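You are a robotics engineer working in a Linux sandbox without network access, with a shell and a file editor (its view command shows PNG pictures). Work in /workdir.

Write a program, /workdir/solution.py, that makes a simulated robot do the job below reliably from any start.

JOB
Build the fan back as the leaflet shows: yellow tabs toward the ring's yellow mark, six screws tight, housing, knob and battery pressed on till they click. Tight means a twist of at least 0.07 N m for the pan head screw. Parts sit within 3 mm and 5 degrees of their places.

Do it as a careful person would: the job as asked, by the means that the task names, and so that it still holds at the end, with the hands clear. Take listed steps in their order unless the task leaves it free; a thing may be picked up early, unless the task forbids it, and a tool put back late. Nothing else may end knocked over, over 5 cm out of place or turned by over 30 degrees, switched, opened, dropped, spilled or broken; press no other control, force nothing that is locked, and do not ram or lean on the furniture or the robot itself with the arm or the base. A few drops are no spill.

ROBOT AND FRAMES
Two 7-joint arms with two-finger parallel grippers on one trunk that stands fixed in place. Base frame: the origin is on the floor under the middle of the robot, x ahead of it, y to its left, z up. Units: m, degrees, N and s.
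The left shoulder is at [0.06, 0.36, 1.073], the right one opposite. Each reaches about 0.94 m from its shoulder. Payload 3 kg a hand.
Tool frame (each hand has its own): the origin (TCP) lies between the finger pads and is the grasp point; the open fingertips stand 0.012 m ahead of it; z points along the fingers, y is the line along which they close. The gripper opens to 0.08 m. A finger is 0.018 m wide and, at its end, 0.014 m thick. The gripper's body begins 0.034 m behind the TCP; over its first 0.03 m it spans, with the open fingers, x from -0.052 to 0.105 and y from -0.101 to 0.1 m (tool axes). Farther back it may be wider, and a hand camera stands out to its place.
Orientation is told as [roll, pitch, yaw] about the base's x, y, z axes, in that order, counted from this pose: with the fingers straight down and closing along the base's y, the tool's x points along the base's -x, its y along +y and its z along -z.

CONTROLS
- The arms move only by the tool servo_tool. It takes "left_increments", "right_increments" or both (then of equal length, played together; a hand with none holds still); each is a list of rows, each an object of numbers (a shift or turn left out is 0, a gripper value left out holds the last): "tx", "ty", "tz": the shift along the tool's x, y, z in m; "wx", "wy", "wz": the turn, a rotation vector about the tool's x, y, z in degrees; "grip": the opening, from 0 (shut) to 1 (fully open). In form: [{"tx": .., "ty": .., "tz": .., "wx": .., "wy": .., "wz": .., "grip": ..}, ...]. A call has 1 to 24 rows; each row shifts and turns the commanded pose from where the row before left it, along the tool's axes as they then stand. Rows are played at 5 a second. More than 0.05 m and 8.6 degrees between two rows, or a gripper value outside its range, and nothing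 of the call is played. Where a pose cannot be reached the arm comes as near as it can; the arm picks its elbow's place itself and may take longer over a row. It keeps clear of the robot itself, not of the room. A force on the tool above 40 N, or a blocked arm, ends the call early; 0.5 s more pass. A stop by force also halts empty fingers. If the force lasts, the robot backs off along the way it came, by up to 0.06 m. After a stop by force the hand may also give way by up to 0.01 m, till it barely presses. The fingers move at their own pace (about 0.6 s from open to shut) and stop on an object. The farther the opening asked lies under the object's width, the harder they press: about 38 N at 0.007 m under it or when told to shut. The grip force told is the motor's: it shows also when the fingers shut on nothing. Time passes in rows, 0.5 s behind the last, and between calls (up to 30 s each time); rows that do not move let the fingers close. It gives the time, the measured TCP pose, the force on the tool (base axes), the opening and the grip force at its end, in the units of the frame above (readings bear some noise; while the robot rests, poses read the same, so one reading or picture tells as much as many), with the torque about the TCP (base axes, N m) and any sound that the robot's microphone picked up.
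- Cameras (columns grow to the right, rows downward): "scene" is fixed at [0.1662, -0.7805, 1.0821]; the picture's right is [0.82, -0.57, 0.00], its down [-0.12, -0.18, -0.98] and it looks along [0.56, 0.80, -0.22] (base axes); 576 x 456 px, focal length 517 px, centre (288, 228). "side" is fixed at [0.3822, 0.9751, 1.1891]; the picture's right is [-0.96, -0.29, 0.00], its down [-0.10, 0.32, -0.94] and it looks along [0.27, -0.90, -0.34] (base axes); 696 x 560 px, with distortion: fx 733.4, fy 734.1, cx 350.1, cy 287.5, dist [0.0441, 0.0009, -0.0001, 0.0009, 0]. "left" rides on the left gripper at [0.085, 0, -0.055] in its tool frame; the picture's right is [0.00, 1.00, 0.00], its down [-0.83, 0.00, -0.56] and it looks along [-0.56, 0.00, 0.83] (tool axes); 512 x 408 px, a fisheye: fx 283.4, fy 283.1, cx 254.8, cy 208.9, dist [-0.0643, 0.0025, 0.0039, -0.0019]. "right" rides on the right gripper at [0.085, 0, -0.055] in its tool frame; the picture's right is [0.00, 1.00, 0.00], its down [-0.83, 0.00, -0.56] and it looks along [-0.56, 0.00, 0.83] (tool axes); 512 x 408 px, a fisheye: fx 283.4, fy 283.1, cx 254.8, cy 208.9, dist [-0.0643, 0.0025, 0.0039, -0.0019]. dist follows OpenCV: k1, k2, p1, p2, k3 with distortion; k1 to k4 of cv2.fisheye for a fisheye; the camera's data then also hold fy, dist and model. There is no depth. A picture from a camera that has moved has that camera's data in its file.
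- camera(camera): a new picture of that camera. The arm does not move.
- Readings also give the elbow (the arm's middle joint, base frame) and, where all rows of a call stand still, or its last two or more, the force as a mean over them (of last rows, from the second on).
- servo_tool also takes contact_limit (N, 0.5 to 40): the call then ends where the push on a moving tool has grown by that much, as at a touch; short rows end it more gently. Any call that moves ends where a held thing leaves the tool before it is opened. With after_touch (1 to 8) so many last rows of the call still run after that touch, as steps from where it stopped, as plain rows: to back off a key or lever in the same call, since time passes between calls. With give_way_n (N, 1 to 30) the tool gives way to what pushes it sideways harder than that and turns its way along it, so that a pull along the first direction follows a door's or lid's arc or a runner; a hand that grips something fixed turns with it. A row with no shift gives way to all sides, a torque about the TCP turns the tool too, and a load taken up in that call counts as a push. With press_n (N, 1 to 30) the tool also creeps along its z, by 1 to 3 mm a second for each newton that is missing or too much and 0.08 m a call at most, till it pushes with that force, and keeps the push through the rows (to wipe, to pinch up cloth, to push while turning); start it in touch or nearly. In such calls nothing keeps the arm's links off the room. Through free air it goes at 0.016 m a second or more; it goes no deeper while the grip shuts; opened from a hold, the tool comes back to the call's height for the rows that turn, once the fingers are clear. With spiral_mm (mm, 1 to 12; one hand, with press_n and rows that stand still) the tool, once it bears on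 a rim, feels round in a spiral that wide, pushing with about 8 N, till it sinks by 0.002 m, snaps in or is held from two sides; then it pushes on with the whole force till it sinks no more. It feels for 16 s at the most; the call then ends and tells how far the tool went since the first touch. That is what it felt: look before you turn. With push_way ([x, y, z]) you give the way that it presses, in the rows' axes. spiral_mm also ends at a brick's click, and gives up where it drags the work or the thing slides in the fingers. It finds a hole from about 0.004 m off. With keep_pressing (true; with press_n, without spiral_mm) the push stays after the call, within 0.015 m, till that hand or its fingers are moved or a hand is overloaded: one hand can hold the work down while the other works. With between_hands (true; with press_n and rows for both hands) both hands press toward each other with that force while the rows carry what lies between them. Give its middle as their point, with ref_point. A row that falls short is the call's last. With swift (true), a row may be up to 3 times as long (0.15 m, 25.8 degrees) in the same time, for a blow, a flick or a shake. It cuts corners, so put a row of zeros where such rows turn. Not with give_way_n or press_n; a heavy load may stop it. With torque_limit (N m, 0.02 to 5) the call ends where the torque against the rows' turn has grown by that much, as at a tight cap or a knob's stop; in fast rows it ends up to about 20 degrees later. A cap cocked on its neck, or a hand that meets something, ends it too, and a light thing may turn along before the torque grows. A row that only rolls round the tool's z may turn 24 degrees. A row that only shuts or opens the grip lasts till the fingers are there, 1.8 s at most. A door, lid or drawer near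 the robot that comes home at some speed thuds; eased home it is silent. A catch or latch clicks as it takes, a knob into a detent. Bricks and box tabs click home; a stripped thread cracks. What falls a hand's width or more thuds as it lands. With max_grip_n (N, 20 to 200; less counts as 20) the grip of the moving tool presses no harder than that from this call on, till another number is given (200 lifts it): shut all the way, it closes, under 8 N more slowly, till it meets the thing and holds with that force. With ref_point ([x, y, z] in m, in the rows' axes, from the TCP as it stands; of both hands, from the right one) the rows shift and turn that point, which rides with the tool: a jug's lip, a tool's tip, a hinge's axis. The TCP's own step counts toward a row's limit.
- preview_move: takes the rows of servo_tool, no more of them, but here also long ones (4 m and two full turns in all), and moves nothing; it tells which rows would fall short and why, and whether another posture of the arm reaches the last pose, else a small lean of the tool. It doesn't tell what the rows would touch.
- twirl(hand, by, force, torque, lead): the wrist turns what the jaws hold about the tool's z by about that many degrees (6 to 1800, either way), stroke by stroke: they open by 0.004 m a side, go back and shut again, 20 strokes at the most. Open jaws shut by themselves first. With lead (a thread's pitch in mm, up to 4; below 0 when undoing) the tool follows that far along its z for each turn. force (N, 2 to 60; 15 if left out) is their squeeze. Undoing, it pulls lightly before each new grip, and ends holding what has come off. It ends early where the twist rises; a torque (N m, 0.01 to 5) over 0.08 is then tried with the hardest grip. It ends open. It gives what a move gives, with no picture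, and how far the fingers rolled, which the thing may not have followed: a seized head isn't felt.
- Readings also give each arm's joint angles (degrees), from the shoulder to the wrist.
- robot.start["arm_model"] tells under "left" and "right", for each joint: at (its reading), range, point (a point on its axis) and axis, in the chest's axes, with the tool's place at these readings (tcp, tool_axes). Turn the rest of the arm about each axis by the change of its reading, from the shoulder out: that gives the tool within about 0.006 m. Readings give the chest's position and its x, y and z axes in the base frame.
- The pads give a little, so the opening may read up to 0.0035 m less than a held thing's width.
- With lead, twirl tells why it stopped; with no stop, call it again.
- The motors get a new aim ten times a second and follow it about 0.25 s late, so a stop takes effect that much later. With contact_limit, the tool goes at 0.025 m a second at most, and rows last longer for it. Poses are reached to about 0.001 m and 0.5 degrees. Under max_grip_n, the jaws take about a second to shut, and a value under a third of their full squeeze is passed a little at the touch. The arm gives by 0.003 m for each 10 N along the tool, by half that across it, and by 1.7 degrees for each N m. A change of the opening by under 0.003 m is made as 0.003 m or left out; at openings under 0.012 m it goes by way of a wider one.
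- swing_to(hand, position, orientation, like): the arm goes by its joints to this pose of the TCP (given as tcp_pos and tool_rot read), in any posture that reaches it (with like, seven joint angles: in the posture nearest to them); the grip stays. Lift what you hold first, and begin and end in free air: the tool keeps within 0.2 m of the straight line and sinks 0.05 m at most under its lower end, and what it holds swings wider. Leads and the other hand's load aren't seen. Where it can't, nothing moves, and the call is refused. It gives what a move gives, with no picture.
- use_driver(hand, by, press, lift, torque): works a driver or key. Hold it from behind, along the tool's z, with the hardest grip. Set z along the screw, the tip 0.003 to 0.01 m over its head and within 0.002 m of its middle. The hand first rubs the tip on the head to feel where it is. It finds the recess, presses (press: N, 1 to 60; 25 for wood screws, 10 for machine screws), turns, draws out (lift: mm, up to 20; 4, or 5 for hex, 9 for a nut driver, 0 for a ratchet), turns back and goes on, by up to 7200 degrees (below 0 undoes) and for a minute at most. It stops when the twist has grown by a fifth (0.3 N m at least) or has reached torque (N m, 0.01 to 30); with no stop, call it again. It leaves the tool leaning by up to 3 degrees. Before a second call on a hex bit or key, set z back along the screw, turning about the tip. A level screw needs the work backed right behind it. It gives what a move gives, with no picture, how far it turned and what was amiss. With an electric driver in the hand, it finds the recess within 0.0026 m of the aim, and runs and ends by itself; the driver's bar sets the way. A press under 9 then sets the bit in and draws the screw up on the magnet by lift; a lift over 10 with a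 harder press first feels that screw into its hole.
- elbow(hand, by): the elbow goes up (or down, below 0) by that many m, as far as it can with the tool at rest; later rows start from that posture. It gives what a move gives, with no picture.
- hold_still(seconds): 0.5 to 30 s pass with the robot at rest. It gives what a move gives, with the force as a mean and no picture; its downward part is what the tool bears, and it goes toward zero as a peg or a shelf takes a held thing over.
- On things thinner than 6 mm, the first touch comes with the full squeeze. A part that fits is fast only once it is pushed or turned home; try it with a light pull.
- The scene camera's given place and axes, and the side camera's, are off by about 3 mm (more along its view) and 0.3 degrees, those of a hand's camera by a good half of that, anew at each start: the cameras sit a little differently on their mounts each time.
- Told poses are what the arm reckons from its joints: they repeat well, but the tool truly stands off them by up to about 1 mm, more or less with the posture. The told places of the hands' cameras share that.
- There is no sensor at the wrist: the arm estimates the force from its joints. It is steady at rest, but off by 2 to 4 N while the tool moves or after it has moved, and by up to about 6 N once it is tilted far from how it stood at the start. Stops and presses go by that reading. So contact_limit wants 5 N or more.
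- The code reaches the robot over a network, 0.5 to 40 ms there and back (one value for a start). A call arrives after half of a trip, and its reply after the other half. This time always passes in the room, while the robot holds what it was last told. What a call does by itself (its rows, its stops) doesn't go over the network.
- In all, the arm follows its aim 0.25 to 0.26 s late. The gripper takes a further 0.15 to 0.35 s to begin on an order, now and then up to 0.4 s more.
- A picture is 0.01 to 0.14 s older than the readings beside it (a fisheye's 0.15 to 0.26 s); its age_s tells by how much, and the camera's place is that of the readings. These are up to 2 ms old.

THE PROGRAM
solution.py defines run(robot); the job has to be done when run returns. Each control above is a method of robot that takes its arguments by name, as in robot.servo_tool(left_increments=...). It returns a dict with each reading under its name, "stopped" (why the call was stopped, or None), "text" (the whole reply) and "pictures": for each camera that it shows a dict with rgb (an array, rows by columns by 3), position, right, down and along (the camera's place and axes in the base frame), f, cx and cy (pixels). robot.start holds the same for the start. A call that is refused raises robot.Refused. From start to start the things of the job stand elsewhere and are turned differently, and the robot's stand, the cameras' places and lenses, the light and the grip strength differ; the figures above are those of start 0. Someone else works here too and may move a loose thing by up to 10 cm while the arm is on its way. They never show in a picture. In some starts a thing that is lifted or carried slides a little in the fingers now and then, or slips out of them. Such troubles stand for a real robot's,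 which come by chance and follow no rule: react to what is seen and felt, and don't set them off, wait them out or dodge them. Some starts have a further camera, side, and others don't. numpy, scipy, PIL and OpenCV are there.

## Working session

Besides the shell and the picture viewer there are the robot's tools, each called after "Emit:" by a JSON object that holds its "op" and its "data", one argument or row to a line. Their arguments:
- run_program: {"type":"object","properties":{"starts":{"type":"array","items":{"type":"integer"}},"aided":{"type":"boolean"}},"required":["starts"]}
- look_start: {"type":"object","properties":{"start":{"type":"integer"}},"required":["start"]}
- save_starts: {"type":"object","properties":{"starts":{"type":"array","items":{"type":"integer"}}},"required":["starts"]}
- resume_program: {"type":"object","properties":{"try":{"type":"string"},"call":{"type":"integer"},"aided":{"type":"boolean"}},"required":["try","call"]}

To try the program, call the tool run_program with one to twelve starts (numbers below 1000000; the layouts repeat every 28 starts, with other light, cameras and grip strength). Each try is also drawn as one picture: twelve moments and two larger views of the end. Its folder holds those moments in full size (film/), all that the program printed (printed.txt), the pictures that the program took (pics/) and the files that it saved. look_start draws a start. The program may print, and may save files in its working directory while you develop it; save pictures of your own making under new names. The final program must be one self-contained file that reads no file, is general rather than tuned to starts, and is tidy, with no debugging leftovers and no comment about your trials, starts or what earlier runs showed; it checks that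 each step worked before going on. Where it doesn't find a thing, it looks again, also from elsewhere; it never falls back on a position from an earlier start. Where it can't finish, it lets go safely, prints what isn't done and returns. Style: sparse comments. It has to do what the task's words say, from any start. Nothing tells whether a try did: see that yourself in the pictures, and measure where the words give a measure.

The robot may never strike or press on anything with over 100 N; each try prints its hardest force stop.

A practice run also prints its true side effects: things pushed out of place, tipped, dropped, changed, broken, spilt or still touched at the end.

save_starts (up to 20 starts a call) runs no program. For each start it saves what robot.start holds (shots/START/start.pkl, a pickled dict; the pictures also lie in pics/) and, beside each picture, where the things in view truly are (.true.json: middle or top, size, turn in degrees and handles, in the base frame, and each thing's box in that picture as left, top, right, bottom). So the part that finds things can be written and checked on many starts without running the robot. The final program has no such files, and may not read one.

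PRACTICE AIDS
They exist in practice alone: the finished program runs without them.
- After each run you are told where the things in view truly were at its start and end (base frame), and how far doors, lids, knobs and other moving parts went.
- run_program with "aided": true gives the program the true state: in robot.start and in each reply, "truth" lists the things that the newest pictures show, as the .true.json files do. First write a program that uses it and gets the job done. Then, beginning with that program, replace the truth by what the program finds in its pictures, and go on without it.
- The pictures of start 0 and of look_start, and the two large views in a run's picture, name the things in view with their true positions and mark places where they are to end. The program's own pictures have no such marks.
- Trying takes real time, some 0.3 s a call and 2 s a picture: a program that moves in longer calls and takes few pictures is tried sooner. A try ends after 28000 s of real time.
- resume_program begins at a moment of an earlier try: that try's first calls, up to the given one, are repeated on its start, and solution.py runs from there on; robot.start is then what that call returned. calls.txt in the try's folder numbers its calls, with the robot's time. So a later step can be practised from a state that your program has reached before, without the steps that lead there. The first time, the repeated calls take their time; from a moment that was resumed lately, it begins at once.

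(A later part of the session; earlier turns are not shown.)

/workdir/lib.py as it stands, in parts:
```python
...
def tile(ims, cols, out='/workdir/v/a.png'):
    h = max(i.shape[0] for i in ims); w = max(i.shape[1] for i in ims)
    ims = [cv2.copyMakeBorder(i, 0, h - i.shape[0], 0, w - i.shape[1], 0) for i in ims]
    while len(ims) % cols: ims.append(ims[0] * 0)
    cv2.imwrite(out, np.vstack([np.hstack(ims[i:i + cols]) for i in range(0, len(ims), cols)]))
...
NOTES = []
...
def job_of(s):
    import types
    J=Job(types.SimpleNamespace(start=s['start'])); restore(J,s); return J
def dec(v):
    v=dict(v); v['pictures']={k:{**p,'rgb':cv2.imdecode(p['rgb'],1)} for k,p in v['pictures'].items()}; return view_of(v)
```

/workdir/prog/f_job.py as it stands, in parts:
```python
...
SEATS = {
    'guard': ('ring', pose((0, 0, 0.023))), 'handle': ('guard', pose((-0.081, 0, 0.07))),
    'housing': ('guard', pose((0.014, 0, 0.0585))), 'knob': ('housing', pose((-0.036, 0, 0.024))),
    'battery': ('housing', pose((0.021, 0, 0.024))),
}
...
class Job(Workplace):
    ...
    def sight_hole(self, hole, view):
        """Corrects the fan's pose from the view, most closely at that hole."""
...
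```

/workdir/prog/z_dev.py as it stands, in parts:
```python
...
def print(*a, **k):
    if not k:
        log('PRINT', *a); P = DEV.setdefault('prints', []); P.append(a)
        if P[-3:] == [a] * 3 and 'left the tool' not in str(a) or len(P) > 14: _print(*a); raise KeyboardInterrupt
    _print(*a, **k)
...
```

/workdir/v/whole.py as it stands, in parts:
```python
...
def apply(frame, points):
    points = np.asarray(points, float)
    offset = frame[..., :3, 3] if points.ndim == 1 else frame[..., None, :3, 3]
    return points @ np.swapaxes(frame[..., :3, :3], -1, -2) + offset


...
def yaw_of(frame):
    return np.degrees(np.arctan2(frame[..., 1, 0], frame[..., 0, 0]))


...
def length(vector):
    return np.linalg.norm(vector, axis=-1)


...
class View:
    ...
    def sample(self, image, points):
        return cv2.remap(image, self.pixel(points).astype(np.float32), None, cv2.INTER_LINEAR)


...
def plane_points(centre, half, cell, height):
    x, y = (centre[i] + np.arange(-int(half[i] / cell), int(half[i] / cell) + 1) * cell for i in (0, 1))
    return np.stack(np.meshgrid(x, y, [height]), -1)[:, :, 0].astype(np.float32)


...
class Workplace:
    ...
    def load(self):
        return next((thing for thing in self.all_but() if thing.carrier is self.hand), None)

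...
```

```bash
cd /workdir && export OMP_NUM_THREADS=1 OPENBLAS_NUM_THREADS=1 && cat > t71.py <<'E'
from lib import *
ims=[]
for d,k in (('054_start316',80),('054_start308',88),('054_start308',93),('054_start308',130)):
    V=pickle.load(open(f'runs/{d}/views.pkl','rb')); v=dec(V[k])
    im=(255*(v.rgb[:,:,::-1]/255)**.75).astype(np.uint8).copy(); ims.append(cv2.resize(im,None,fx=1.3,fy=1.3,interpolation=cv2.INTER_CUBIC))
tile(ims,2)
E
python3 t71.py
```

```text
(no output)
```

View /workdir/v/a.png

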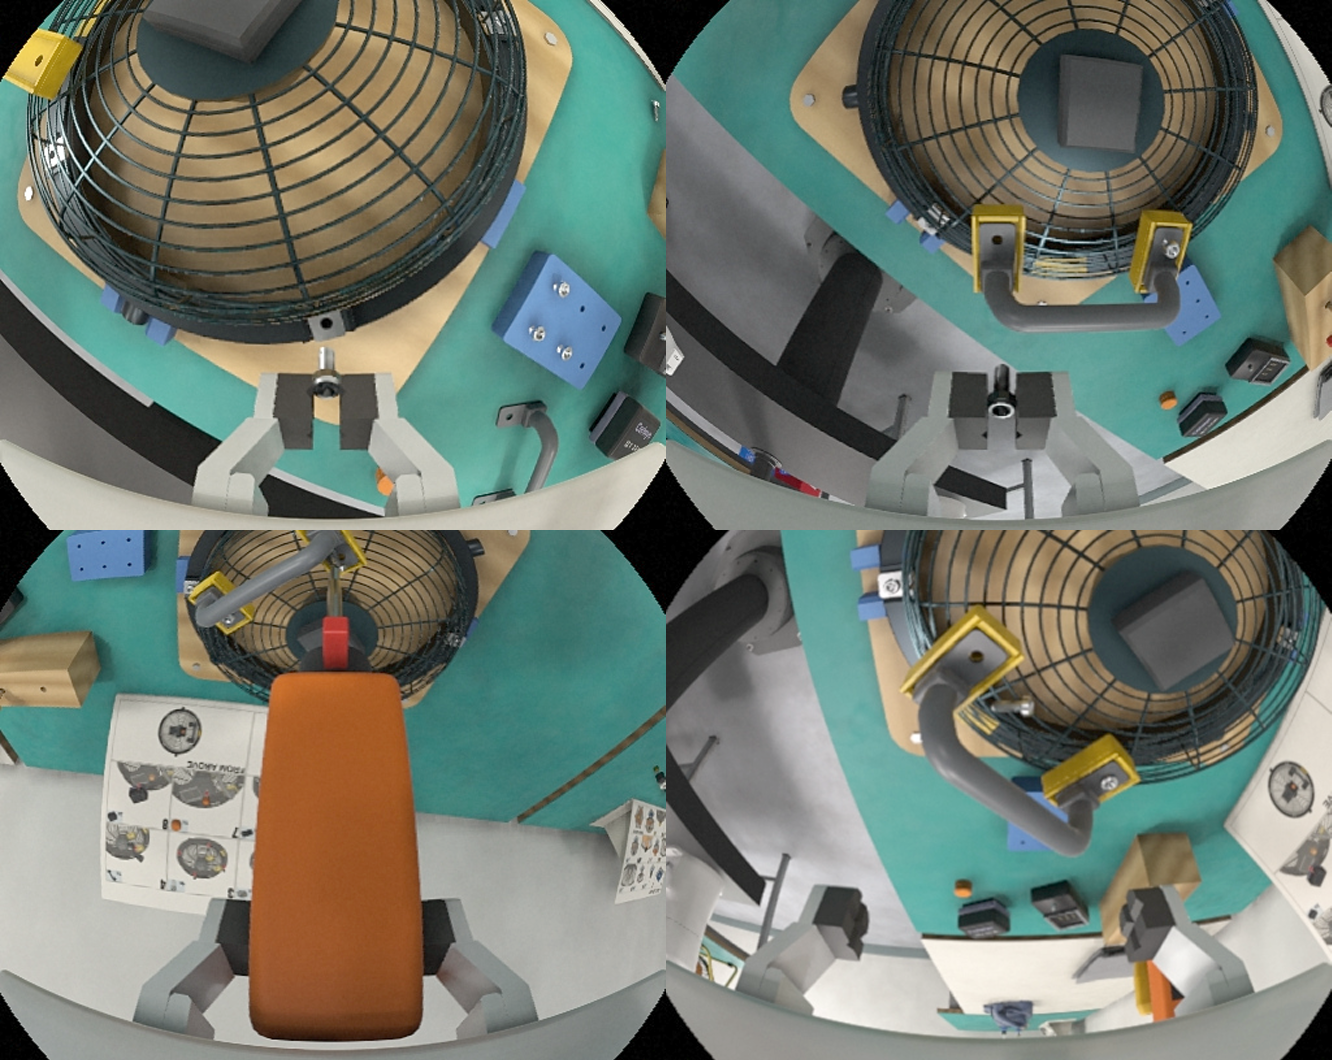

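```bash
cd /workdir && sed -n '/^DARK\|^BENCH/,/^class Thing/p' prog/a_geom.py | sed -n '/def lathe/,$p' | head -120; cat t67.py
```

```text
def lathe(profile, tone=None, at=(0, 0), facets=20, opaque=True):
    angles = np.arange(facets) * 2 * np.pi / facets
    points = [(at[0] + r * np.cos(a), at[1] + r * np.sin(a), z) for z, r in profile for a in angles]
    return Solid(np.array(points) / 1000, tone, opaque)


def bore(x, y, z, radius, tone=DARK):
    return lathe([(z + .25, radius), (z + .3, radius)], tone, (x, y), 12)


def rod(a, b, radius, tone=None):
    ball = np.array([v / length(v) for v in np.array(list(product((-1, 0, 1), repeat=3))) if v.any()]) * radius
    return Solid(np.vstack([ball + a, ball + b]) / 1000, tone)


def arc(radii, angles, z, tone=None):
    points = [(r * np.cos(a), r * np.sin(a), level) for r in radii for a in np.radians(angles) for level in z]
    return Solid(np.array(points) / 1000, tone)


def round_about(solids, yaws):
    return [solid.moved(flat((0, 0, 0), yaw)) for yaw in yaws for solid in solids]


def handle_half(side):
    y = 46 * side
    return [box((-18, 19.8), (y - 9, y + 9), (0, 2.3), ANY, 2), box((-18, -4), (y - 8, y + 8), (2, 10), ANY),
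            bore(11, y, 2.3, 2.6, ANY), rod((-11, y, 8), (-11, y, 22), 6.2, ANY),
            rod((-11, y, 22), (-11, 42.5 * side, 33.5), 6.2, ANY),
            rod((-11, 42.5 * side, 33.5), (-11, 34.5 * side, 40), 6.2, ANY)]


# Each thing's frame has its origin under its middle. In the fan's parts, -x points to the yellow mark.
BLOCK_HOLES = [(x, y, 20) for x in (-15, 15) for y in (-30, 0, 30)]
SHAPES = {
    'block': [box((-30, 30), (-45, 45), (0, 20), BLUE, 2), *(bore(*hole, 2.15) for hole in BLOCK_HOLES)],
    'stand': [box((-35, 35), (-95, 95), (0, 70), WARM), bore(0, 42, 70, 4.5), lathe([(70, 3), (100, 3)], at=(0, -42)),
              lathe([(100, 11), (165, 15), (188, 14), (196, 8)], YELLOW, (0, -42))],
    'driver': [Solid(np.vstack([box((-21, 21), (-21, 21), (116, 215), corner=5).points,
                                box((-17, 17), (-17, 17), (114, 220), corner=4).points]), WARM),
               lathe([(86, 9), (114, 19)]), box((-30.8, 20), (-4, 4), (98, 106), WARM),
               lathe([(0, .6), (5, 2.7), (86, 2.7)], ANY)],
    'jig': [box((-155, 155), (-158, 158), (0, 12), WARM, 27),
            *round_about([box((139, 151), (-21, 21), (12, 29)), box((-25, 25), (139, 158), (12, 29)),
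                          *(lathe([(12, 7), (16, 7)], at=(132.5, y)) for y in (-135, 135))], (0, 180))],
    'ring': [*(arc((122, 138), (a, a + 7.5), (0, 27), DARK) for a in np.arange(0, 360, 7.5)),
             arc((122, 138), (170.2, 180, 189.8), (27.3, 29.5), YELLOW),
             *round_about([bore(130, 0, 27, 2.2), *(box((122, 138), y, (27, 31)) for y in ((-12, -9), (9, 12)))],
                          (45, 135, 225, 315)),
             *round_about([box((138, 151), (-8.5, 8.5), (5, 22))], (90, 270))],
    'guard': [lathe([(0, 120.5), (20, 120.5), (40, 115), (58.2, 98)], facets=48, opaque=False),
              lathe([(57, 36), (58.5, 36)], ANY, facets=32), box((-22, 22), (-18, 18), (58.9, 73.3), ANY),
              *(box((-102.5, -56.8), (y - 12.7, y + 12.7), (58.5, 74), YELLOW, opaque=False) for y in (-46, 46)),
              *(box((-102, -57.3), (y - 12.2, y + 12.2), (59, 69.5)) for y in (-46, 46)),
              *round_about([box((119.7, 138), (-7.8, 7.8), (5, 6.5), STEEL), bore(130, 0, 6.5, 2.65)],
                           (45, 135, 225, 315))],
    'handle': [*handle_half(1), *handle_half(-1), rod((-11, -34.5, 40), (-11, 34.5, 40), 6.2, ANY)],
    'housing': [box((-53.5, 53.5), (-27.5, 27.5), (0, 24), ANY, 4), box((-36.5, 8.5), (-18.5, 18.5), (-.4, -.3), DARK),
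                lathe([(24.4, 3), (31, 3), (33, 1.5)], LIGHT, (-36, 0), 12),
                *(box(x, (-25, 25), (24.4, 33), ANY) for x in ((-11, -6.5), (48.5, 53))),
                *(box((-11, 53), y, (24.4, 33), ANY) for y in ((-25, -20.5), (20.5, 25))),
                *(box((13, 29), (y - 1.3, y + 1.3), (24.4, 24.6), LIGHT) for y in (-10, 0, 10))],
    'knob': [lathe([(0, 11.6), (17, 11.6)], WARM), bore(0, 0, -.6, 3.3)],
    'battery': [box((-27, 27), (-20, 20), (0, 8), ANY), box((-32.5, 32.5), (-25.5, 25.5), (8, 18), ANY, 4),
                box((-31, 31), (-24, 24), (18, 43.5), ANY, 4)],
    'screw': [lathe([(0, 1.9), (12, 1.9)], ANY, facets=12), lathe([(12, 4.1), (16, 4.1), (18, 2.7)], ANY, facets=12)],
}
DRIVER_SEAT = pose((0, 0.042, 0.006))
SHAPES['full stand'] = SHAPES['stand'] + [solid.moved(DRIVER_SEAT) for solid in SHAPES['driver']]


@lru_cache
def finger_solids(opening):
    half = opening * 500
    return round_about([box((-9, 9), (half, half + 13.5), (-8, 12)),
                        box((-10.5, 10.5), (half + 2, half + 25), (-34, -8))], (0, 180))


HAND_SOLIDS = [
    Solid([(x * s, y * t, z) for x, y, z in [(.02, .102, -.034), (.031, .104, -.075), (.031, .1, -.102)]
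           for s in (-1, 1) for t in (-1, 1)]),
    box((-53, -20), (-17, 17), (-80, -41)), box((76, 113), (-16, 16), (-82, -46)),
    rod((30, 0, -105), (95, 0, -64), 9), lathe([(-100, 46), (-295, 46)], facets=12),
    box((-46, 46), (-100, 100), (-145, -105), corner=40),
]


def surface_points(solids, spacing):
    points = []
    for solid in solids:
        for a, b, c in solid.points[ConvexHull(solid.points).simplices]:
            n = int(2 * max(length(a - b), length(b - c), length(c - a)) / spacing) + 1
            i, j = np.triu_indices(n + 1)
            points.append(a + np.outer(i, b - a) / n + np.outer(n - j, c - a) / n)
    points = np.vstack([solid.points for solid in solids] + points)
    return points[np.unique(np.round(points / spacing), axis=0, return_index=True)[1]]


def radius_of(solids):
    return max(length(solid.points[:, :2]).max() for solid in solids)


def middle_of(kind):
    points = np.vstack([solid.points for solid in SHAPES[kind]])
    return (points.min(0) + points.max(0)) / 2


@lru_cache
def shape_points(kind):
    return surface_points(SHAPES[kind], 0.012)


def grounded(kind, frames):
    """The poses shifted so that the thing's middle is over the origin and its lowest point at height 0."""
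    frames = shifted(frames, -apply(frames, middle_of(kind)))
    return shifted(frames, -apply(frames, shape_points(kind)).min(-2) * UP)


# A screw's frame has its origin at the tip. `foot` is the point under its head on what bears it.

from lib import *
import re
from multiprocessing import Pool
np.set_printoptions(suppress=True,linewidth=170)
C=pickle.load(open('v/holes.pkl','rb'))
def one(i):
    c=C[i]
    e=c['ev'][-1]; J=job_of(e); v=dec(c['view']); hole=eval(c['step'].split('seat_screw')[1])[0]
    est=apply(e['frame'] if e['score']>.55 else J['guard'].pose,hole)
    S=[l for l in c['lines'] if ' sunk ' in l]
    if not S or eval(c['step'].split('seat_screw')[1])[1]: return None
    last=np.array(eval(re.search(r'sunk (\[[^]]*\])',S[-1])[1]))
    J=job_of(c['ev'][0]); g=J['guard']; H=hole[2]>.05
    if H: J['handle'].local=SEATS['handle'][1]; hole=(hole[0],np.sign(hole[1])*.046,hole[2])
    NOTES.clear()
    try: J.sight_hole(hole,v)
    except Setback: pass
    d=(apply(g.pose,hole)-est)[:2]*1000; tool=v.tool; ax=tool[:2,:2]/length(tool[:2,:2].T)
    return [H,len(S),last[2],*(last[:2]@ax),*(d@ax),NOTES[-1][4],wrap(tool_angles(tool)[2]-yaw_of(g.pose)-(not H)*np.degrees(np.arctan2(hole[1],hole[0]))),NOTES[0][4],int(c['run'][9:])]
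R=np.array([r for r in Pool(2).map(one,range(len(C))) if r])
for H in (1,0):
  ok=(R[:,2]<0)&(R[:,1]<30)&(R[:,0]==H); print('rms old',np.sqrt((R[ok,3:5]**2).mean(0)).round(2),'new',np.sqrt(((R[ok,3:5]-R[ok,5:7])**2).mean(0)).round(2),np.percentile(R[ok,7],[0,5,50]).round(2),np.percentile(R[ok,9],[0,5,50]).round(2))
  for a in range(-180,180,45):
    k=ok&(np.abs(wrap(R[:,8]-a))<=22.5)
    if k.any(): print(a,k.sum(),R[k,1].mean().round(1),'|',R[k,3:5].mean(0).round(1),R[k,3:5].std(0).round(1),'|',R[k,5:7].mean(0).round(1),R[k,5:7].std(0).round(1),'|',(R[k,3:5]-R[k,5:7]).mean(0).round(1),(R[k,3:5]-R[k,5:7]).std(0).round(1),R[k,7].mean().round(2))
```

```bash
cd /workdir && grep -l "holes.pkl" *.py; cat $(grep -l "dump.*holes.pkl" *.py); ls -la v/*.pkl
```

```text
t65.py
t66.py
t67.py
t68.py
from lib import *
import re,os
out=[]
for f in sorted(glob.glob('/workdir/runs/04[0489]*/log.txt')+glob.glob('/workdir/runs/05*/log.txt')):
    d=f.split('/')[-2]; L=open(f).read().split('\n'); step='';cur=None
    try: S=pickle.load(open(f.replace('log.txt','states.pkl'),'rb')); V=pickle.load(open(f.replace('log.txt','views.pkl'),'rb'))
    except Exception: continue
    for i,l in enumerate(L):
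        if 'STEP' in l or 'PRINT' in l or ' plan ' in l:
            if cur: cur['end']=l; out.append(cur); cur=None
            if 'STEP' in l: step=l
        if 'seat_screw' in step and 'see guard' in l and 'see guard' in L[i-1]:
            n=int(re.search(r' v(\d+)',l)[1])
            cur=dict(run=d,n=n,step=step,ev=[e for e in S['events'] if e['view']==n],view=V[n],lines=[])
        if cur: cur['lines'].append(l)
pickle.dump(out,open('v/holes.pkl','wb')); print(len(out))
-rw-r--r-- 1 agent agent      665 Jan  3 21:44 v/fallen1.pkl
-rw-r--r-- 1 agent agent      832 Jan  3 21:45 v/fallen11.pkl
-rw-r--r-- 1 agent agent      462 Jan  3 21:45 v/fallen13.pkl
-rw-r--r-- 1 agent agent      798 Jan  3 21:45 v/fallen15.pkl
-rw-r--r-- 1 agent agent      832 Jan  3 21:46 v/fallen17.pkl
-rw-r--r-- 1 agent agent      832 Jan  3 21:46 v/fallen18.pkl
-rw-r--r-- 1 agent agent      798 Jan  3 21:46 v/fallen19.pkl
-rw-r--r-- 1 agent agent      291 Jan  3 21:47 v/fallen3.pkl
-rw-r--r-- 1 agent agent      798 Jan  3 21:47 v/fallen5.pkl
-rw-r--r-- 1 agent agent 10389948 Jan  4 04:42 v/heldhandle.pkl
-rw-r--r-- 1 agent agent 48558854 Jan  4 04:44 v/holes.pkl
-rw-r--r-- 1 agent agent 45983202 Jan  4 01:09 v/labels.pkl
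-rw-r--r-- 1 agent agent  9655164 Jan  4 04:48 v/mathandle.pkl
-rw-r--r-- 1 agent agent 10170931 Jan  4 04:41 v/posthandle.pkl
-rw-r--r-- 1 agent agent 28976194 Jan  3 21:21 v/rings.pkl
-rw-r--r-- 1 agent agent 16591733 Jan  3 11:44 v/route.pkl
-rw-r--r-- 1 agent agent     1082 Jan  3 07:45 v/screws0.pkl
-rw-r--r-- 1 agent agent     1082 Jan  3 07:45 v/screws1.pkl
-rw-r--r-- 1 agent agent     1082 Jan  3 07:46 v/screws10.pkl
-rw-r--r-- 1 agent agent     1082 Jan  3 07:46 v/screws11.pkl
-rw-r--r-- 1 agent agent     1082 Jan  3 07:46 v/screws12.pkl
-rw-r--r-- 1 agent agent     1082 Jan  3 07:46 v/screws13.pkl
-rw-r--r-- 1 agent agent     1082 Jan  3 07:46 v/screws14.pkl
-rw-r--r-- 1 agent agent     1082 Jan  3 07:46 v/screws15.pkl
-rw-r--r-- 1 agent agent     1082 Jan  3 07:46 v/screws16.pkl
-rw-r--r-- 1 agent agent     1082 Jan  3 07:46 v/screws17.pkl
-rw-r--r-- 1 agent agent     1082 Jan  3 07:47 v/screws18.pkl
-rw-r--r-- 1 agent agent     1082 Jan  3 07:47 v/screws19.pkl
-rw-r--r-- 1 agent agent     1082 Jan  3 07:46 v/screws2.pkl
-rw-r--r-- 1 agent agent     1082 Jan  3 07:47 v/screws20.pkl
-rw-r--r-- 1 agent agent     1082 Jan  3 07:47 v/screws21.pkl
-rw-r--r-- 1 agent agent     1082 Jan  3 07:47 v/screws22.pkl
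-rw-r--r-- 1 agent agent     1082 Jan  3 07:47 v/screws23.pkl
-rw-r--r-- 1 agent agent     1082 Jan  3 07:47 v/screws24.pkl
-rw-r--r-- 1 agent agent     1082 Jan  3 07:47 v/screws25.pkl
-rw-r--r-- 1 agent agent     1082 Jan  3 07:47 v/screws26.pkl
-rw-r--r-- 1 agent agent     1082 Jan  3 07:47 v/screws27.pkl
-rw-r--r-- 1 agent agent     1082 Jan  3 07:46 v/screws3.pkl
-rw-r--r-- 1 agent agent     1082 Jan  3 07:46 v/screws4.pkl
-rw-r--r-- 1 agent agent     1082 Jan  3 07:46 v/screws5.pkl
-rw-r--r-- 1 agent agent     1082 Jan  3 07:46 v/screws6.pkl
-rw-r--r-- 1 agent agent     1082 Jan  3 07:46 v/screws7.pkl
-rw-r--r-- 1 agent agent     1082 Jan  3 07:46 v/screws8.pkl
-rw-r--r-- 1 agent agent     1082 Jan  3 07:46 v/screws9.pkl
-rw-r--r-- 1 agent agent 20762042 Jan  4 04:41 v/stands.pkl
```

```bash
cd /workdir && export OMP_NUM_THREADS=1 OPENBLAS_NUM_THREADS=1 && ulimit -v 3500000 && python3 t65.py && cat > t72.py <<'E'
from lib import *
import re
from multiprocessing import Pool
C=pickle.load(open('v/holes.pkl','rb'))
def one(i):
    c=C[i]
    e=c['ev'][-1]; J=job_of(e); v=dec(c['view']); hole=eval(c['step'].split('seat_screw')[1])[0]
    est=apply(e['frame'] if e['score']>.55 else J['guard'].pose,hole)
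    S=[l for l in c['lines'] if ' sunk ' in l]
    if not S or eval(c['step'].split('seat_screw')[1])[1]: return None
    last=np.array(eval(re.search(r'sunk (\[[^]]*\])',S[-1])[1])); m=re.search(r'err (\[[^]]*\])',S[-1]); er=np.array(eval(m[1])) if m else np.zeros(3)
    J=job_of(c['ev'][0]); g=J['guard']; H=hole[2]>.05
    if H: J['handle'].local=SEATS['handle'][1]; hole=(hole[0],np.sign(hole[1])*.046,hole[2])
    before=apply(g.pose,hole)
    NOTES.clear()
    try: J.sight_hole(hole,v)
    except Setback: pass
    now=apply(g.pose,hole); whole=apply(NOTES[0][3] if NOTES[0][4]>.42 else job_of(c['ev'][0])['guard'].pose,hole)
    P=plane_points(whole,(.012,.012),.0002,whole[2])
    return dict(run=c['run'],n=c['n'],H=H,dabs=len(S),ok=last[2]<0 and length(er[:2])<2.5,true=est+(last+er)/1000,now=now,whole=whole,before=before,score=NOTES[-1][4],wscore=NOTES[0][4],rgb=v.sample(v.rgb,P),tool=v.tool,eye=v.eye,yaw=yaw_of(g.pose),hole=hole)
R=[r for r in Pool(2).map(one,range(len(C))) if r]
pickle.dump(R,open('v/holepatch.pkl','wb')); print(len(R))
ims=[]
R.sort(key=lambda r:r['score'])
for r in R[:30]+R[30::14]:
    im=(255*(r['rgb'][:,:,::-1]/255)**.75).astype(np.uint8).copy()
    for p,c in ((r['true'],(0,255,0)),(r['now'],(0,0,255))):
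        q=(p-r['whole'])[:2]/.0002+60; cv2.circle(im,(int(q[0]),int(q[1])),1,c,-1)
    cv2.putText(im,'%s %.2f %d'%(r['run'][9:],r['score'],r['dabs']),(2,10),0,.35,(255,0,255),1); ims.append(im)
tile(ims,10)
E
timeout 550 python3 t72.py
```

```text
445
421
```

View /workdir/v/a.png

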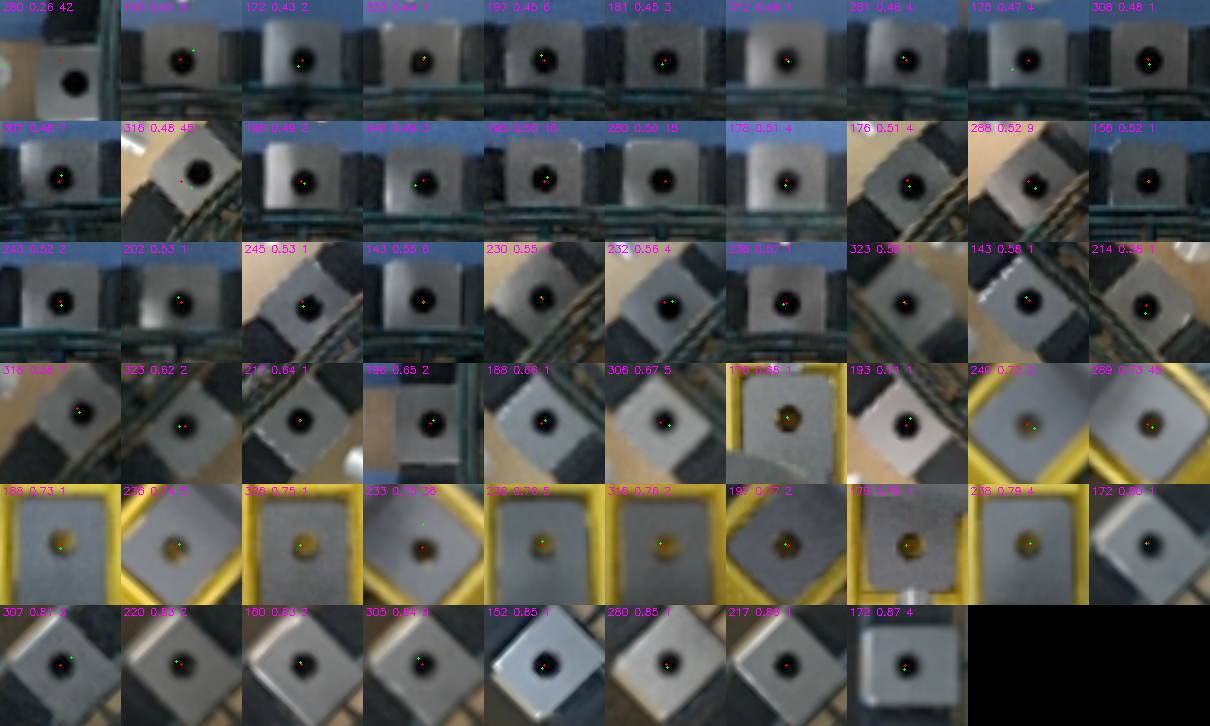

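```bash
cd /workdir && export OMP_NUM_THREADS=1 OPENBLAS_NUM_THREADS=1 && cat > t73.py <<'E'
from lib import *
np.set_printoptions(suppress=True,linewidth=170)
R=pickle.load(open('v/holepatch.pkl','rb'))
disc=np.clip((length(plane_points((0,0),(.0042,.0042),.0002,0))-.00265)/.0004,-1,1).astype(np.float32)
T=[]
for r in R:
    m=cv2.matchTemplate(np.ascontiguousarray(r['rgb'][...,2]),disc,cv2.TM_CCOEFF_NORMED)
    y,x=np.unravel_index(m.argmax(),m.shape); p=r['whole'][:2]+(np.array([x,y])-len(m)//2)*.0002
    ax=r['tool'][:2,:2]/length(r['tool'][:2,:2].T)
    r['p']=p; r['m']=m.max()
    T.append([r['H'],r['ok'] and r['dabs']<30,m.max(),*((r['true']-r['now'])[:2]@ax*1000),*((r['true'][:2]-p)@ax*1000),length(p-r['now'][:2])*1000,r['dabs'],int(r['run'][9:])])
T=np.array(T,float)
for H in (0,1):
    k=(T[:,0]==H)&(T[:,1]>0); print(H,k.sum(),'match',np.percentile(T[T[:,0]==H,2],[0,1,5,50]).round(2),'mean',T[k,3:7].mean(0).round(2),'std',T[k,3:7].std(0).round(2),'diff',np.percentile(T[k,7],[50,90,99,100]).round(2))
print(T[np.argsort(-T[:,7])[:14]].round(2))
ims=[]
for r in sorted(R,key=lambda r:r['m'])[:20]+sorted(R,key=lambda r:-length(r['p']-r['now'][:2]))[:10]+sorted(R,key=lambda r:-r['dabs'])[:20]:
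    im=(255*(r['rgb'][:,:,::-1]/255)**.75).astype(np.uint8).copy()
    for p,c in ((r['true'],(0,255,0)),(r['now'],(0,0,255)),(r['p'],(255,255,0))):
        q=(p[:2]-r['whole'][:2])/.0002+60; cv2.circle(im,(int(q[0]),int(q[1])),1,c,-1)
    cv2.putText(im,'%s %.2f %d'%(r['run'][9:],r['m'],r['dabs']),(2,10),0,.35,(255,0,255),1); ims.append(im)
tile(ims,10)
E
python3 t73.py
```

```text
0 268 match [0.8  0.86 0.9  0.96] mean [0.19 0.09 0.23 0.1 ] std [0.95 0.82 0.91 0.82] diff [0.31 0.68 1.5  1.89]
1 134 match [0.8  0.85 0.87 0.94] mean [-0.04  0.25 -0.01  0.31] std [0.72 0.76 0.85 0.81] diff [0.33 0.63 0.81 1.79]
[[  0.     0.     0.94 -10.85  -1.03 -13.84   3.38   5.33  42.   280.  ]
 [  1.     0.     0.96  -1.26   0.62  -5.86   1.78   4.74  45.   289.  ]
 [  0.     0.     0.95   2.46  -0.09   0.25  -3.46   4.02  45.   316.  ]
 [  0.     1.     0.87   2.09   0.5    0.42  -0.38   1.89   9.   288.  ]
 [  0.     1.     0.96   0.91  -0.27  -0.83  -0.88   1.84   1.   245.  ]
 [  1.     1.     0.92   1.94   1.57   3.72   1.66   1.79   3.   194.  ]
 [  0.     1.     0.96   1.2   -0.12  -0.35  -0.38   1.56   4.   176.  ]
 [  0.     1.     0.95   0.47   1.54  -0.94   1.17   1.46   4.   232.  ]
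 [  0.     1.     0.95   0.87  -0.43  -0.59  -0.27   1.46   7.   316.  ]
 [  0.     1.     0.95   1.4    0.83   0.23   1.39   1.29   2.   322.  ]
 [  0.     1.     0.98   2.55   0.23   1.47   0.19   1.08   6.   307.  ]
 [  0.     1.     0.97   0.01   0.07  -0.99  -0.06   1.01   4.   333.  ]
 [  0.     1.     0.96   0.82   0.25  -0.18   0.37   1.01   1.   244.  ]
 [  0.     1.     0.95   1.09  -0.34   0.15  -0.37   0.94   5.   317.  ]]
```

View /workdir/v/a.png

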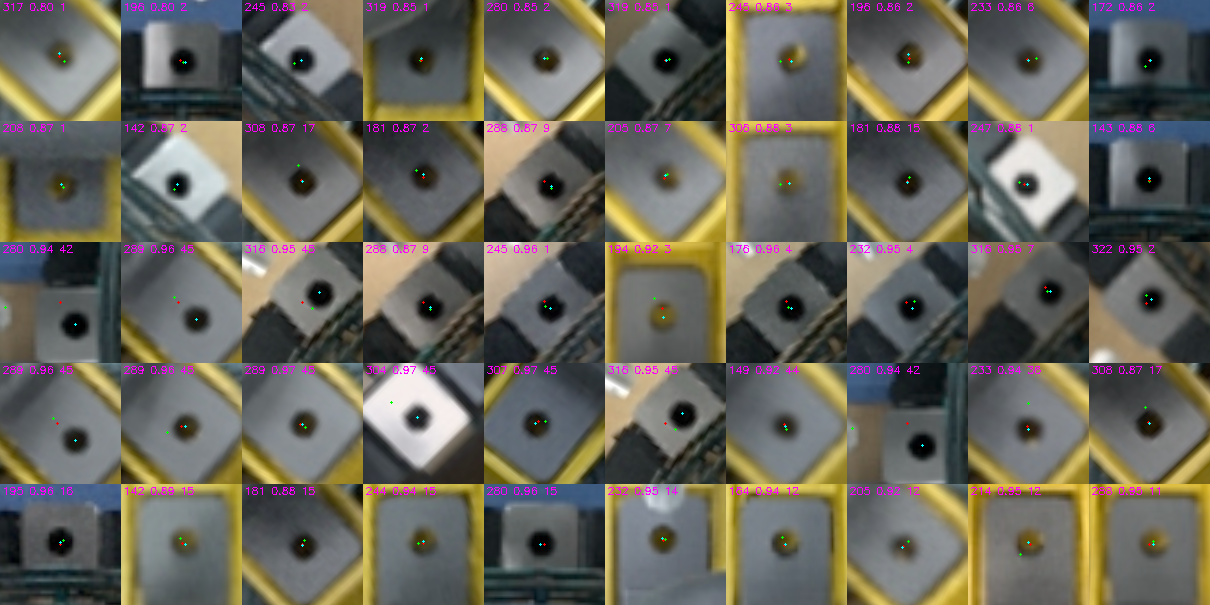

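```bash
cd /workdir && ctx(){ ./lg $1 | grep -B$3 -A$4 -- "$2" | cut -c1-140; echo ======; }; ctx 054_start326 "PRINT seat_screw" 5 0; ctx 054_start328 "PRINT seat_screw: th" 5 0; ctx 054_start312 "PRINT mount" 4 4; ctx 054_start323 "met something" 4 4; ctx 054_start322 "met something" 4 4; for r in 316 322; do ctx 054_start$r "force" 2 1; done
```

```text
673 see block v65 .73 [-.5 1.2 0] -.1 
673 see screw v65 .99 [0 0 0] 0 err [.5 .8 0] [.77 .77 .86 .99]
678 gripped w 7.8 z -.1 err [.7 .4 .1] tilt 2
683 ! stopped (right hand): the held thing left the tool
683 swung off [-1 0 0 0 0 0 2] 3.7
683 PRINT seat_screw: stopped (right hand): the held thing left the tool
--
743 gripped w 7.8 z -.5 err [-.7 -.9 -.2] tilt 78
750 see block v76 .71 [1.4 -.1 0] 0 
753 brought [-.3 0 5.9] F [-2 1 2] w 7.8 err [.5 -.2 -2.4] tilt 1 [0 -34 40]
754 sunk [-.4 -.2 4.9] F [-3 1 2] w 7.8 err [-.4 0 -2.4] tilt 1 
756 ! stopped in row 6 (right hand): the held thing left the tool
756 PRINT seat_screw: stopped in row 6 (right hand): the held thing left the tool
--
819 sunk [.5 -.4 1.1] F [-2 2 3] w 7.8 err [-4 1.7 -.6] tilt 81 
821 plan lying screw [518.1 -245.7 751.8] right 0 direct [0 45 150]
829 see screw v86 .95 [-4.3 .4 0] -7.1 err [.3 -1.1 -.5] tilt 80 [.95 .79 .72]
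836 gripped w 7.8 z -.3 err [-.1 0 .8] tilt 81
840 ! stopped (right hand): the held thing left the tool
840 PRINT seat_screw: stopped (right hand): the held thing left the tool
--
950 plan standing screw [611 -236 762] right 1.7 direct [0 15 -105]
958 see block v99 .74 [-1.4 .6 0] .1 
958 see screw v99 .97 [0 0 0] -.1 err [.4 .5 0] [.82 .71 .85 .97]
965 gripped w 7.8 z -.1 err [.4 .9 .1] 
970 ! stopped (right hand): the held thing left the tool
970 PRINT seat_screw: stopped (right hand): the held thing left the tool
--
1357 see block v134 .71 [1.3 -.5 0] -.1 
1357 see screw v134 .96 [0 0 0] .2 err [-.8 .9 0] [.79 .82 .77 .96]
1362 gripped w 7.8 z .1 err [-1.1 .3 -.1] tilt 4
1365 ! stopped (right hand): the held thing left the tool
1365 swung off [-12 -5 1 16 0 -11 10] 150.7
1365 PRINT seat_screw: stopped (right hand): the held thing left the tool
--
1431 plan driver [781.4 -333.6 756] right 0 direct [0 -30 0]
1437 see stand v146 .73 [.1 .2 0] .1 
1442 gripped w 42.2 z 0 [-2.5 1 0] ax [.02 -.01 -10004.5]
1450 brought [-.2 -.6 11.8] F [-3 0 0] w 42.2 [-2.4 .7 .2] ax [.02 0 -10004.5] [0 -30 0]
1451 sunk [-.6 -.2 -.9] F [-1 0 -1] w 42.2 [-2.1 .3 -.1] ax [.02 0 -10033.5] 
1454 PRINT seat_screw: there is no way for the right arm
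======
769 see stand v72 .75 [.2 -.1 0] -.1 
777 gripped w 41.9 z .7 [-.1 .2 -.7] ax [.02 0 -10090.6]
786 brought [0 -.1 12.6] F [-1 0 -2] w 41.9 [.4 0 -.6] ax [.02 0 -10090.6] [0 -30 0]
787 sunk [0 0 -.1] F [1 0 0] w 41.9 [.4 .9 -.9] ax [.02 0 -10090.6] 
794 see screw v73 .65 [1.5 9.5 0] -69.7 err [-7.9 -5.9 -.5] tilt 80 [.65 .61 .67]
794 PRINT seat_screw: there is no way for the right arm
--
868 sunk [.3 -.2 1.2] F [-1 0 2] w 17.2 err [-2.3 4.1 -.7] tilt 80 
870 plan lying screw [756.4 -304.6 751.8] right .2 direct [0 45 120]
876 see screw v83 .96 [-13.5 7.6 0] -95 err [-.9 .3 -.5] tilt 80 [.96 .82 .69]
876 plan lying screw [742.9 -297 751.8] right 5.3 detour [1 43 76]
886 gripped w 0 z -.8 err [-12.7 -18.6 1] tilt 79
886 PRINT seat_screw: the grasp on the screw failed
======
1567 route via 1
1574 see battery v135 .68 [.6 -1.9 0] .6 err [-.9 .6 0] yaw -.6 
1580 gripped w 51.2 z .1 err [-.7 .5 -.1] yaw -.5 
1586 see housing v136 .66 [1 .2 0] .1 err [-.3 -1.6 0] yaw -.4 
1591 PRINT mount: the hand met something on its way down
1653 examined battery v145 [654.5 -144.3 750] err [.5 -.7 0] yaw 179.8 tilt 0 [(1.74 'bat' .75) (1.73 'bat' .75) (1.5 'bat' .75)]
1653 STEP mount ('battery',)
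1653 plan battery [654.5 -144.3 750] right 1.9 detour [-2 -9 9]
1658 see battery v148 .75 [-.1 -.6 0] -179.9 err [.5 -.1 0] yaw -.2 
======
338 STEP stand_screw_ahead ()
338 plan lying screw [444.7 -233.7 751.8] right 2.2 detour [3 5 129]
343 see screw v36 .67 [-.1 .7 0] -.5 err [.2 -.8 .5] tilt 79 [.67 .52 .51]
348 see screw v37 .77 [.1 -1.2 0] -5.8 err [-.7 .7 .5] tilt 79 [.71 .77 .43]
354 PRINT stand_screw_ahead: the hand met something on its way down
376 swung off [-7 0 7 0 -1 0 0] 1.2
396 STEP stand_screw_ahead ()
396 plan lying screw [444.5 -233.9 751.8] right 2.8 detour [0 4 -87]
405 see screw v46 .91 [-1.3 -.5 0] -1.4 err [.9 .1 .5] tilt 79 [.91 .81 .63]
======
245 STEP stand_screw_ahead ()
245 plan lying screw [678.7 -136.2 751.8] right 5 detour [0 20 120]
252 see screw v27 .00 
259 see screw v28 .91 [0 -2 0] -2.7 err [-.1 -1.3 -.5] tilt 80 [.91 .82 .58]
266 PRINT stand_screw_ahead: the hand met something on its way down
270 swung off [7 0 -6 0 -1 0 1] 1.6
289 swung off [-10 0 10 0 0 0 0] .6
307 STEP stand_screw_ahead ()
307 plan handle [663 -150.3 750] right 1.9 detour [-6 21 14]
======
1105 dab [-.1 -3.2 4.3] True
1108 dab [-1.1 1.2 2.4] True
1111 ! stopped in row 2 (right hand): the force on the tool passed its limit at 40 N 
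1112 ! heard: click
======
901 brought [-.1 .4 10] F [-2 0 0] w 7.6 err [-.5 1.6 -.3] tilt 4 [0 0 89]
902 sunk [-.1 .5 7.6] F [-2 -1 0] w 7.6 err [-.5 1.6 .1] tilt 4 
904 ! stopped in row 10 (right hand): the force on the tool passed its limit at 40 N 
904 sunk [-1.2 -1.2 -2.1] F [-2 0 -4] w 7.6 err [.5 1.3 -.2] 
======
```

```bash
cd /workdir && ./lg 054_start316 1095 1125 | cut -c1-150; sed -n '1110,1113p' runs/054_start316/calls.txt | cut -c1-330; echo; ./lg 054_start312 1560 1700 | cut -c1-150; sed -n '1587,1593p' runs/054_start312/calls.txt | cut -c1-330; echo; ./lg 054_start326 1365 1560 | cut -c1-130; sed -n '/def rake/,/def insert/p' prog/f_job.py
```

```text
1100 brought [0 0 15.6] F [0 1 -2] w 42 [1.8 -.3 -.1] ax [-.01 0 0] [0 -30 -180]
1102 held driver v101 .70 moved 0 [3 -.9 .1] 1.4 [-1.4 .6 .6] ax [-.01 0 0]
1102 see guard v101 .68 [1.7 .2 0] .5 err [-.5 1.2 0] yaw .4 
1102 see guard v101 .80 [-.7 .3 0] 0 err [.2 .9 0] yaw .4 
1105 dab [-.1 -3.2 4.3] True
1108 dab [-1.1 1.2 2.4] True
1111 ! stopped in row 2 (right hand): the force on the tool passed its limit at 40 N 
1112 ! heard: click
1112 driven [-1 1.5 -2.8] F [-1 0 11] [-.08 .13 .62] w 41.9 [.9 -.1 .3] ax [0 0 -2550.1] 
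1119 likeness -.04 .84
1119 STEP tighten ((0.0919 -.0919 .0065),)
1122 swung off [-8 0 8 0 0 0 0] .6
1124 brought [.2 .1 16] F [-1 0 -4] w 42 [1.5 .1 .5] ax [-.01 0 -2550.1] [0 -30 -165]
1110 1707.4 s servo_tool
1111 1708.4 s servo_tool
1112 1710.5 s servo_tool
1113 1711.2 s servo_tool

1560 brought [.2 -.3 8.2] F [-1 0 -1] w 50.7 err [-.3 -1 .8] yaw -.4 tilt 1 [0 -3 120]
1561 sunk [.4 -.1 0] F [-3 0 -1] w 50.7 err [.5 -1.2 0] yaw -.4 tilt 1 
1563 plan battery [654.3 -179.7 750] left 1.6 direct [0 -10 -60]
1567 route via 1
1574 see battery v135 .68 [.6 -1.9 0] .6 err [-.9 .6 0] yaw -.6 
1580 gripped w 51.2 z .1 err [-.7 .5 -.1] yaw -.5 
1586 see housing v136 .66 [1 .2 0] .1 err [-.3 -1.6 0] yaw -.4 
1591 PRINT mount: the hand met something on its way down
1653 examined battery v145 [654.5 -144.3 750] err [.5 -.7 0] yaw 179.8 tilt 0 [(1.74 'bat' .75) (1.73 'bat' .75) (1.5 'bat' .75)]
1653 STEP mount ('battery',)
1653 plan battery [654.5 -144.3 750] right 1.9 detour [-2 -9 9]
1658 see battery v148 .75 [-.1 -.6 0] -179.9 err [.5 -.1 0] yaw -.2 
1658 plan battery [654.5 -144.9 750] left 1.8 direct [0 -10 1]
1660 route via 1
1666 see battery v149 .69 [1.4 0 0] -.3 err [-.8 -.1 0] yaw .1 
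1672 gripped w 65 z -.4 err [-.9 -.5 .4] yaw .1 
1677 see housing v150 .68 [0 -.2 0] -.3 err [-.3 -.4 0] yaw -.1 
1682 brought [.1 .1 12.2] F [-1 0 -2] w 65 err [-1.3 -.7 .3] [-1 -10 0]
1683 sunk [.5 -.3 .9] F [2 -1 -1] w 65 err [-1.7 -.3 .6] 
1684 ! heard: snap
1685 felt [1.3 -.8 -.5] F [-1 1 16] w 65 err [-1.4 .3 0] yaw -.1 
1689 route via 1
1691 swung off [7 0 -7 0 0 0 0] 1.8
1693 END cpu 160
1587 2162.6 s servo_tool
1588 2165.9 s servo_tool
1589 2166.6 s servo_tool
1590 2168.2 s servo_tool
1591 2169.3 s servo_tool
1592 2170.5 s servo_tool
1593 2172.1 s swing_to

1365 ! stopped (right hand): the held thing left the tool
1365 swung off [-12 -5 1 16 0 -11 10] 150.7
1365 PRINT seat_screw: stopped (right hand): the held thing left the tool
1411 see screw v143 .87 [.8 -.7 0] 1.7 err [-.4 .4 -.5] tilt 80 [.87 .8 .56]
1411 STEP seat_screw ((-.07 -.046 .0723) None)
1411 plan standing screw [640.8 -206 762] right .3 direct [0 0 45]
1414 see block v144 .71 [0 .1 0] .1 
1414 see screw v144 .96 [0 0 0] -.2 err [-.8 .8 0] [.78 .81 .76 .96]
1419 gripped w 8.2 z -.2 err [-.8 .7 .2] tilt 4
1424 see guard v145 .58 [0 .1 0] .2 err [-.5 .7 0] yaw .5 
1424 see guard v145 .74 [.4 .5 0] 0 err [-.9 .2 0] yaw .5 
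1428 brought [-.4 -.2 9] F [-1 0 2] w 8.2 err [-1.1 0 .7] tilt 4 [0 0 89]
1429 sunk [-.3 0 -2.7] F [-2 -2 6] w 8.2 err [-.2 -.2 .4] 
1431 STEP seat_screw ((-.07 .046 .0723) None)
1431 plan driver [781.4 -333.6 756] right 0 direct [0 -30 0]
1437 see stand v146 .73 [.1 .2 0] .1 
1442 gripped w 42.2 z 0 [-2.5 1 0] ax [.02 -.01 -10004.5]
1450 brought [-.2 -.6 11.8] F [-3 0 0] w 42.2 [-2.4 .7 .2] ax [.02 0 -10004.5] [0 -30 0]
1451 sunk [-.6 -.2 -.9] F [-1 0 -1] w 42.2 [-2.1 .3 -.1] ax [.02 0 -10033.5] 
1454 PRINT seat_screw: there is no way for the right arm
1462 brought [-.3 .1 68.1] F [-2 0 2] w 42.2 [-2.1 .3 -.1] ax [.02 -.01 -10033.5] [0 -30 0]
1463 sunk [-.2 .7 53] F [-1 1 -2] w 42.2 [-2.2 .7 0] ax [.02 0 -10065.9] 
1465 sunk [.8 -.7 36.7] F [-1 2 -1] w 42.2 [-2.2 1.1 .3] ax [.02 -.01 -10065.9] 
1467 sunk [-.6 0 18.6] F [-1 4 -1] w 42.2 [-1.8 .4 -.6] ax [.01 -.01 -10065.9] 
1513 see screw v155 .92 [-.9 .3 0] -2.8 err [-.2 .2 -.5] tilt 80 [.92 .78 .51]
1513 STEP seat_screw ((-.07 .046 .0723) None)
1513 plan lying screw [566.6 -138.4 763.8] right 3.1 detour [0 -19 65]
1518 see screw v156 .95 [.3 .9 0] 1.2 err [-.4 -.6 -.5] tilt 80 [.95 .78 .54]
1528 gripped w 17.3 z -.2 err [1.4 2.7 .7] tilt 80
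1534 brought [.2 .2 7.6] F [-2 0 3] w 17.3 err [-.8 2.8 -.1] tilt 80 [0 -19 120]
1535 sunk [0 .6 1.6] F [0 2 5] w 8.2 err [4.4 -1.5 -1.1] tilt 79 
1537 plan lying screw [478.1 -240.7 751.8] right 0 direct [0 45 120]
1546 see screw v157 .94 [8 2.6 0] 27.4 err [.4 .3 -.5] tilt 80 [.94 .8 .7]
1546 plan lying screw [486 -238.1 751.8] right 0 direct [0 45 147]
1556 gripped w 7.8 z -.4 err [.6 0 -.1] tilt 80
    def rake(self, screw):
        """Draws a screw out of a place where the hand cannot take it, with the tip of the driver."""
        driver = self['driver']
        others = [*self.all_but(screw, driver), Thing('driver', driver.pose)]
        for _ in range(12):
            start, way = self.way_out(screw, Relief(others))
            goals = any_yaw(pose(start))
            if driver.carrier is None:
                self.fetch([driver], goals)
            hand, goal = self.hand, goals[self.choose(driver, goals)]
            self.bring(driver, goal, 0.012)
            self.sink(driver, goal, 0.004)
            hand.lift(0.001)
            if hand.slide(shifted(hand.aim, way * 0.035), 0.002, 6):
                hand.aim = hand.pose
            hand.lift(0.03)
            screw.put(shifted(screw.pose, way * 0.014))
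            sides = [hand.aim @ pose((0, aside, 0)) for aside in (0.05, -0.05)]
            if not any(self.observe(screw, side) for side in sides) or self.takings(screw, others)[0].cost < 4:
                break
        self.return_driver()
        self.take_stock()

    def way_out(self, screw, relief):
        """Where to set the driver's tip behind a screw, and the way to the nearest spot that is easy to reach."""
        neck = apply(screw.pose, (0, 0, 0.011)) * (1, 1, 0) + UP * (top_of(self.support_of(screw)) + 0.001)
        ways, distances = any_yaw(np.eye(4))[:, :3, 0], np.arange(-0.01, 0.15, 0.005)
        paths = neck + ways[:, None] * distances[:, None]
        free = np.cumprod(relief.gaps(paths[:, :, None])[1] > 0, 1)[:, 6::4]
        tools = np.array([pinch((0, 0, 0), yaw, pitch) for yaw in range(0, 360, 45) for pitch in (0, 30)])
        tools = np.array([shifted(tools, spot) for spot in paths[:, 6::4].reshape(-1, 3)]).reshape(-1, 4, 4)
        costs = np.min([relief.rate(hand, tools, 0.025) for hand in self.hands.values()], 0)
        costs = costs.reshape(*free.shape, -1).min(2)
        way = ways[np.argmin((np.minimum(costs, 9) + distances[6::4] * 30 + 20 * (1 - free)).min(1))]
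        return neck - way * 0.01, way

    def insert(self, screw, base, seat, depth):
```

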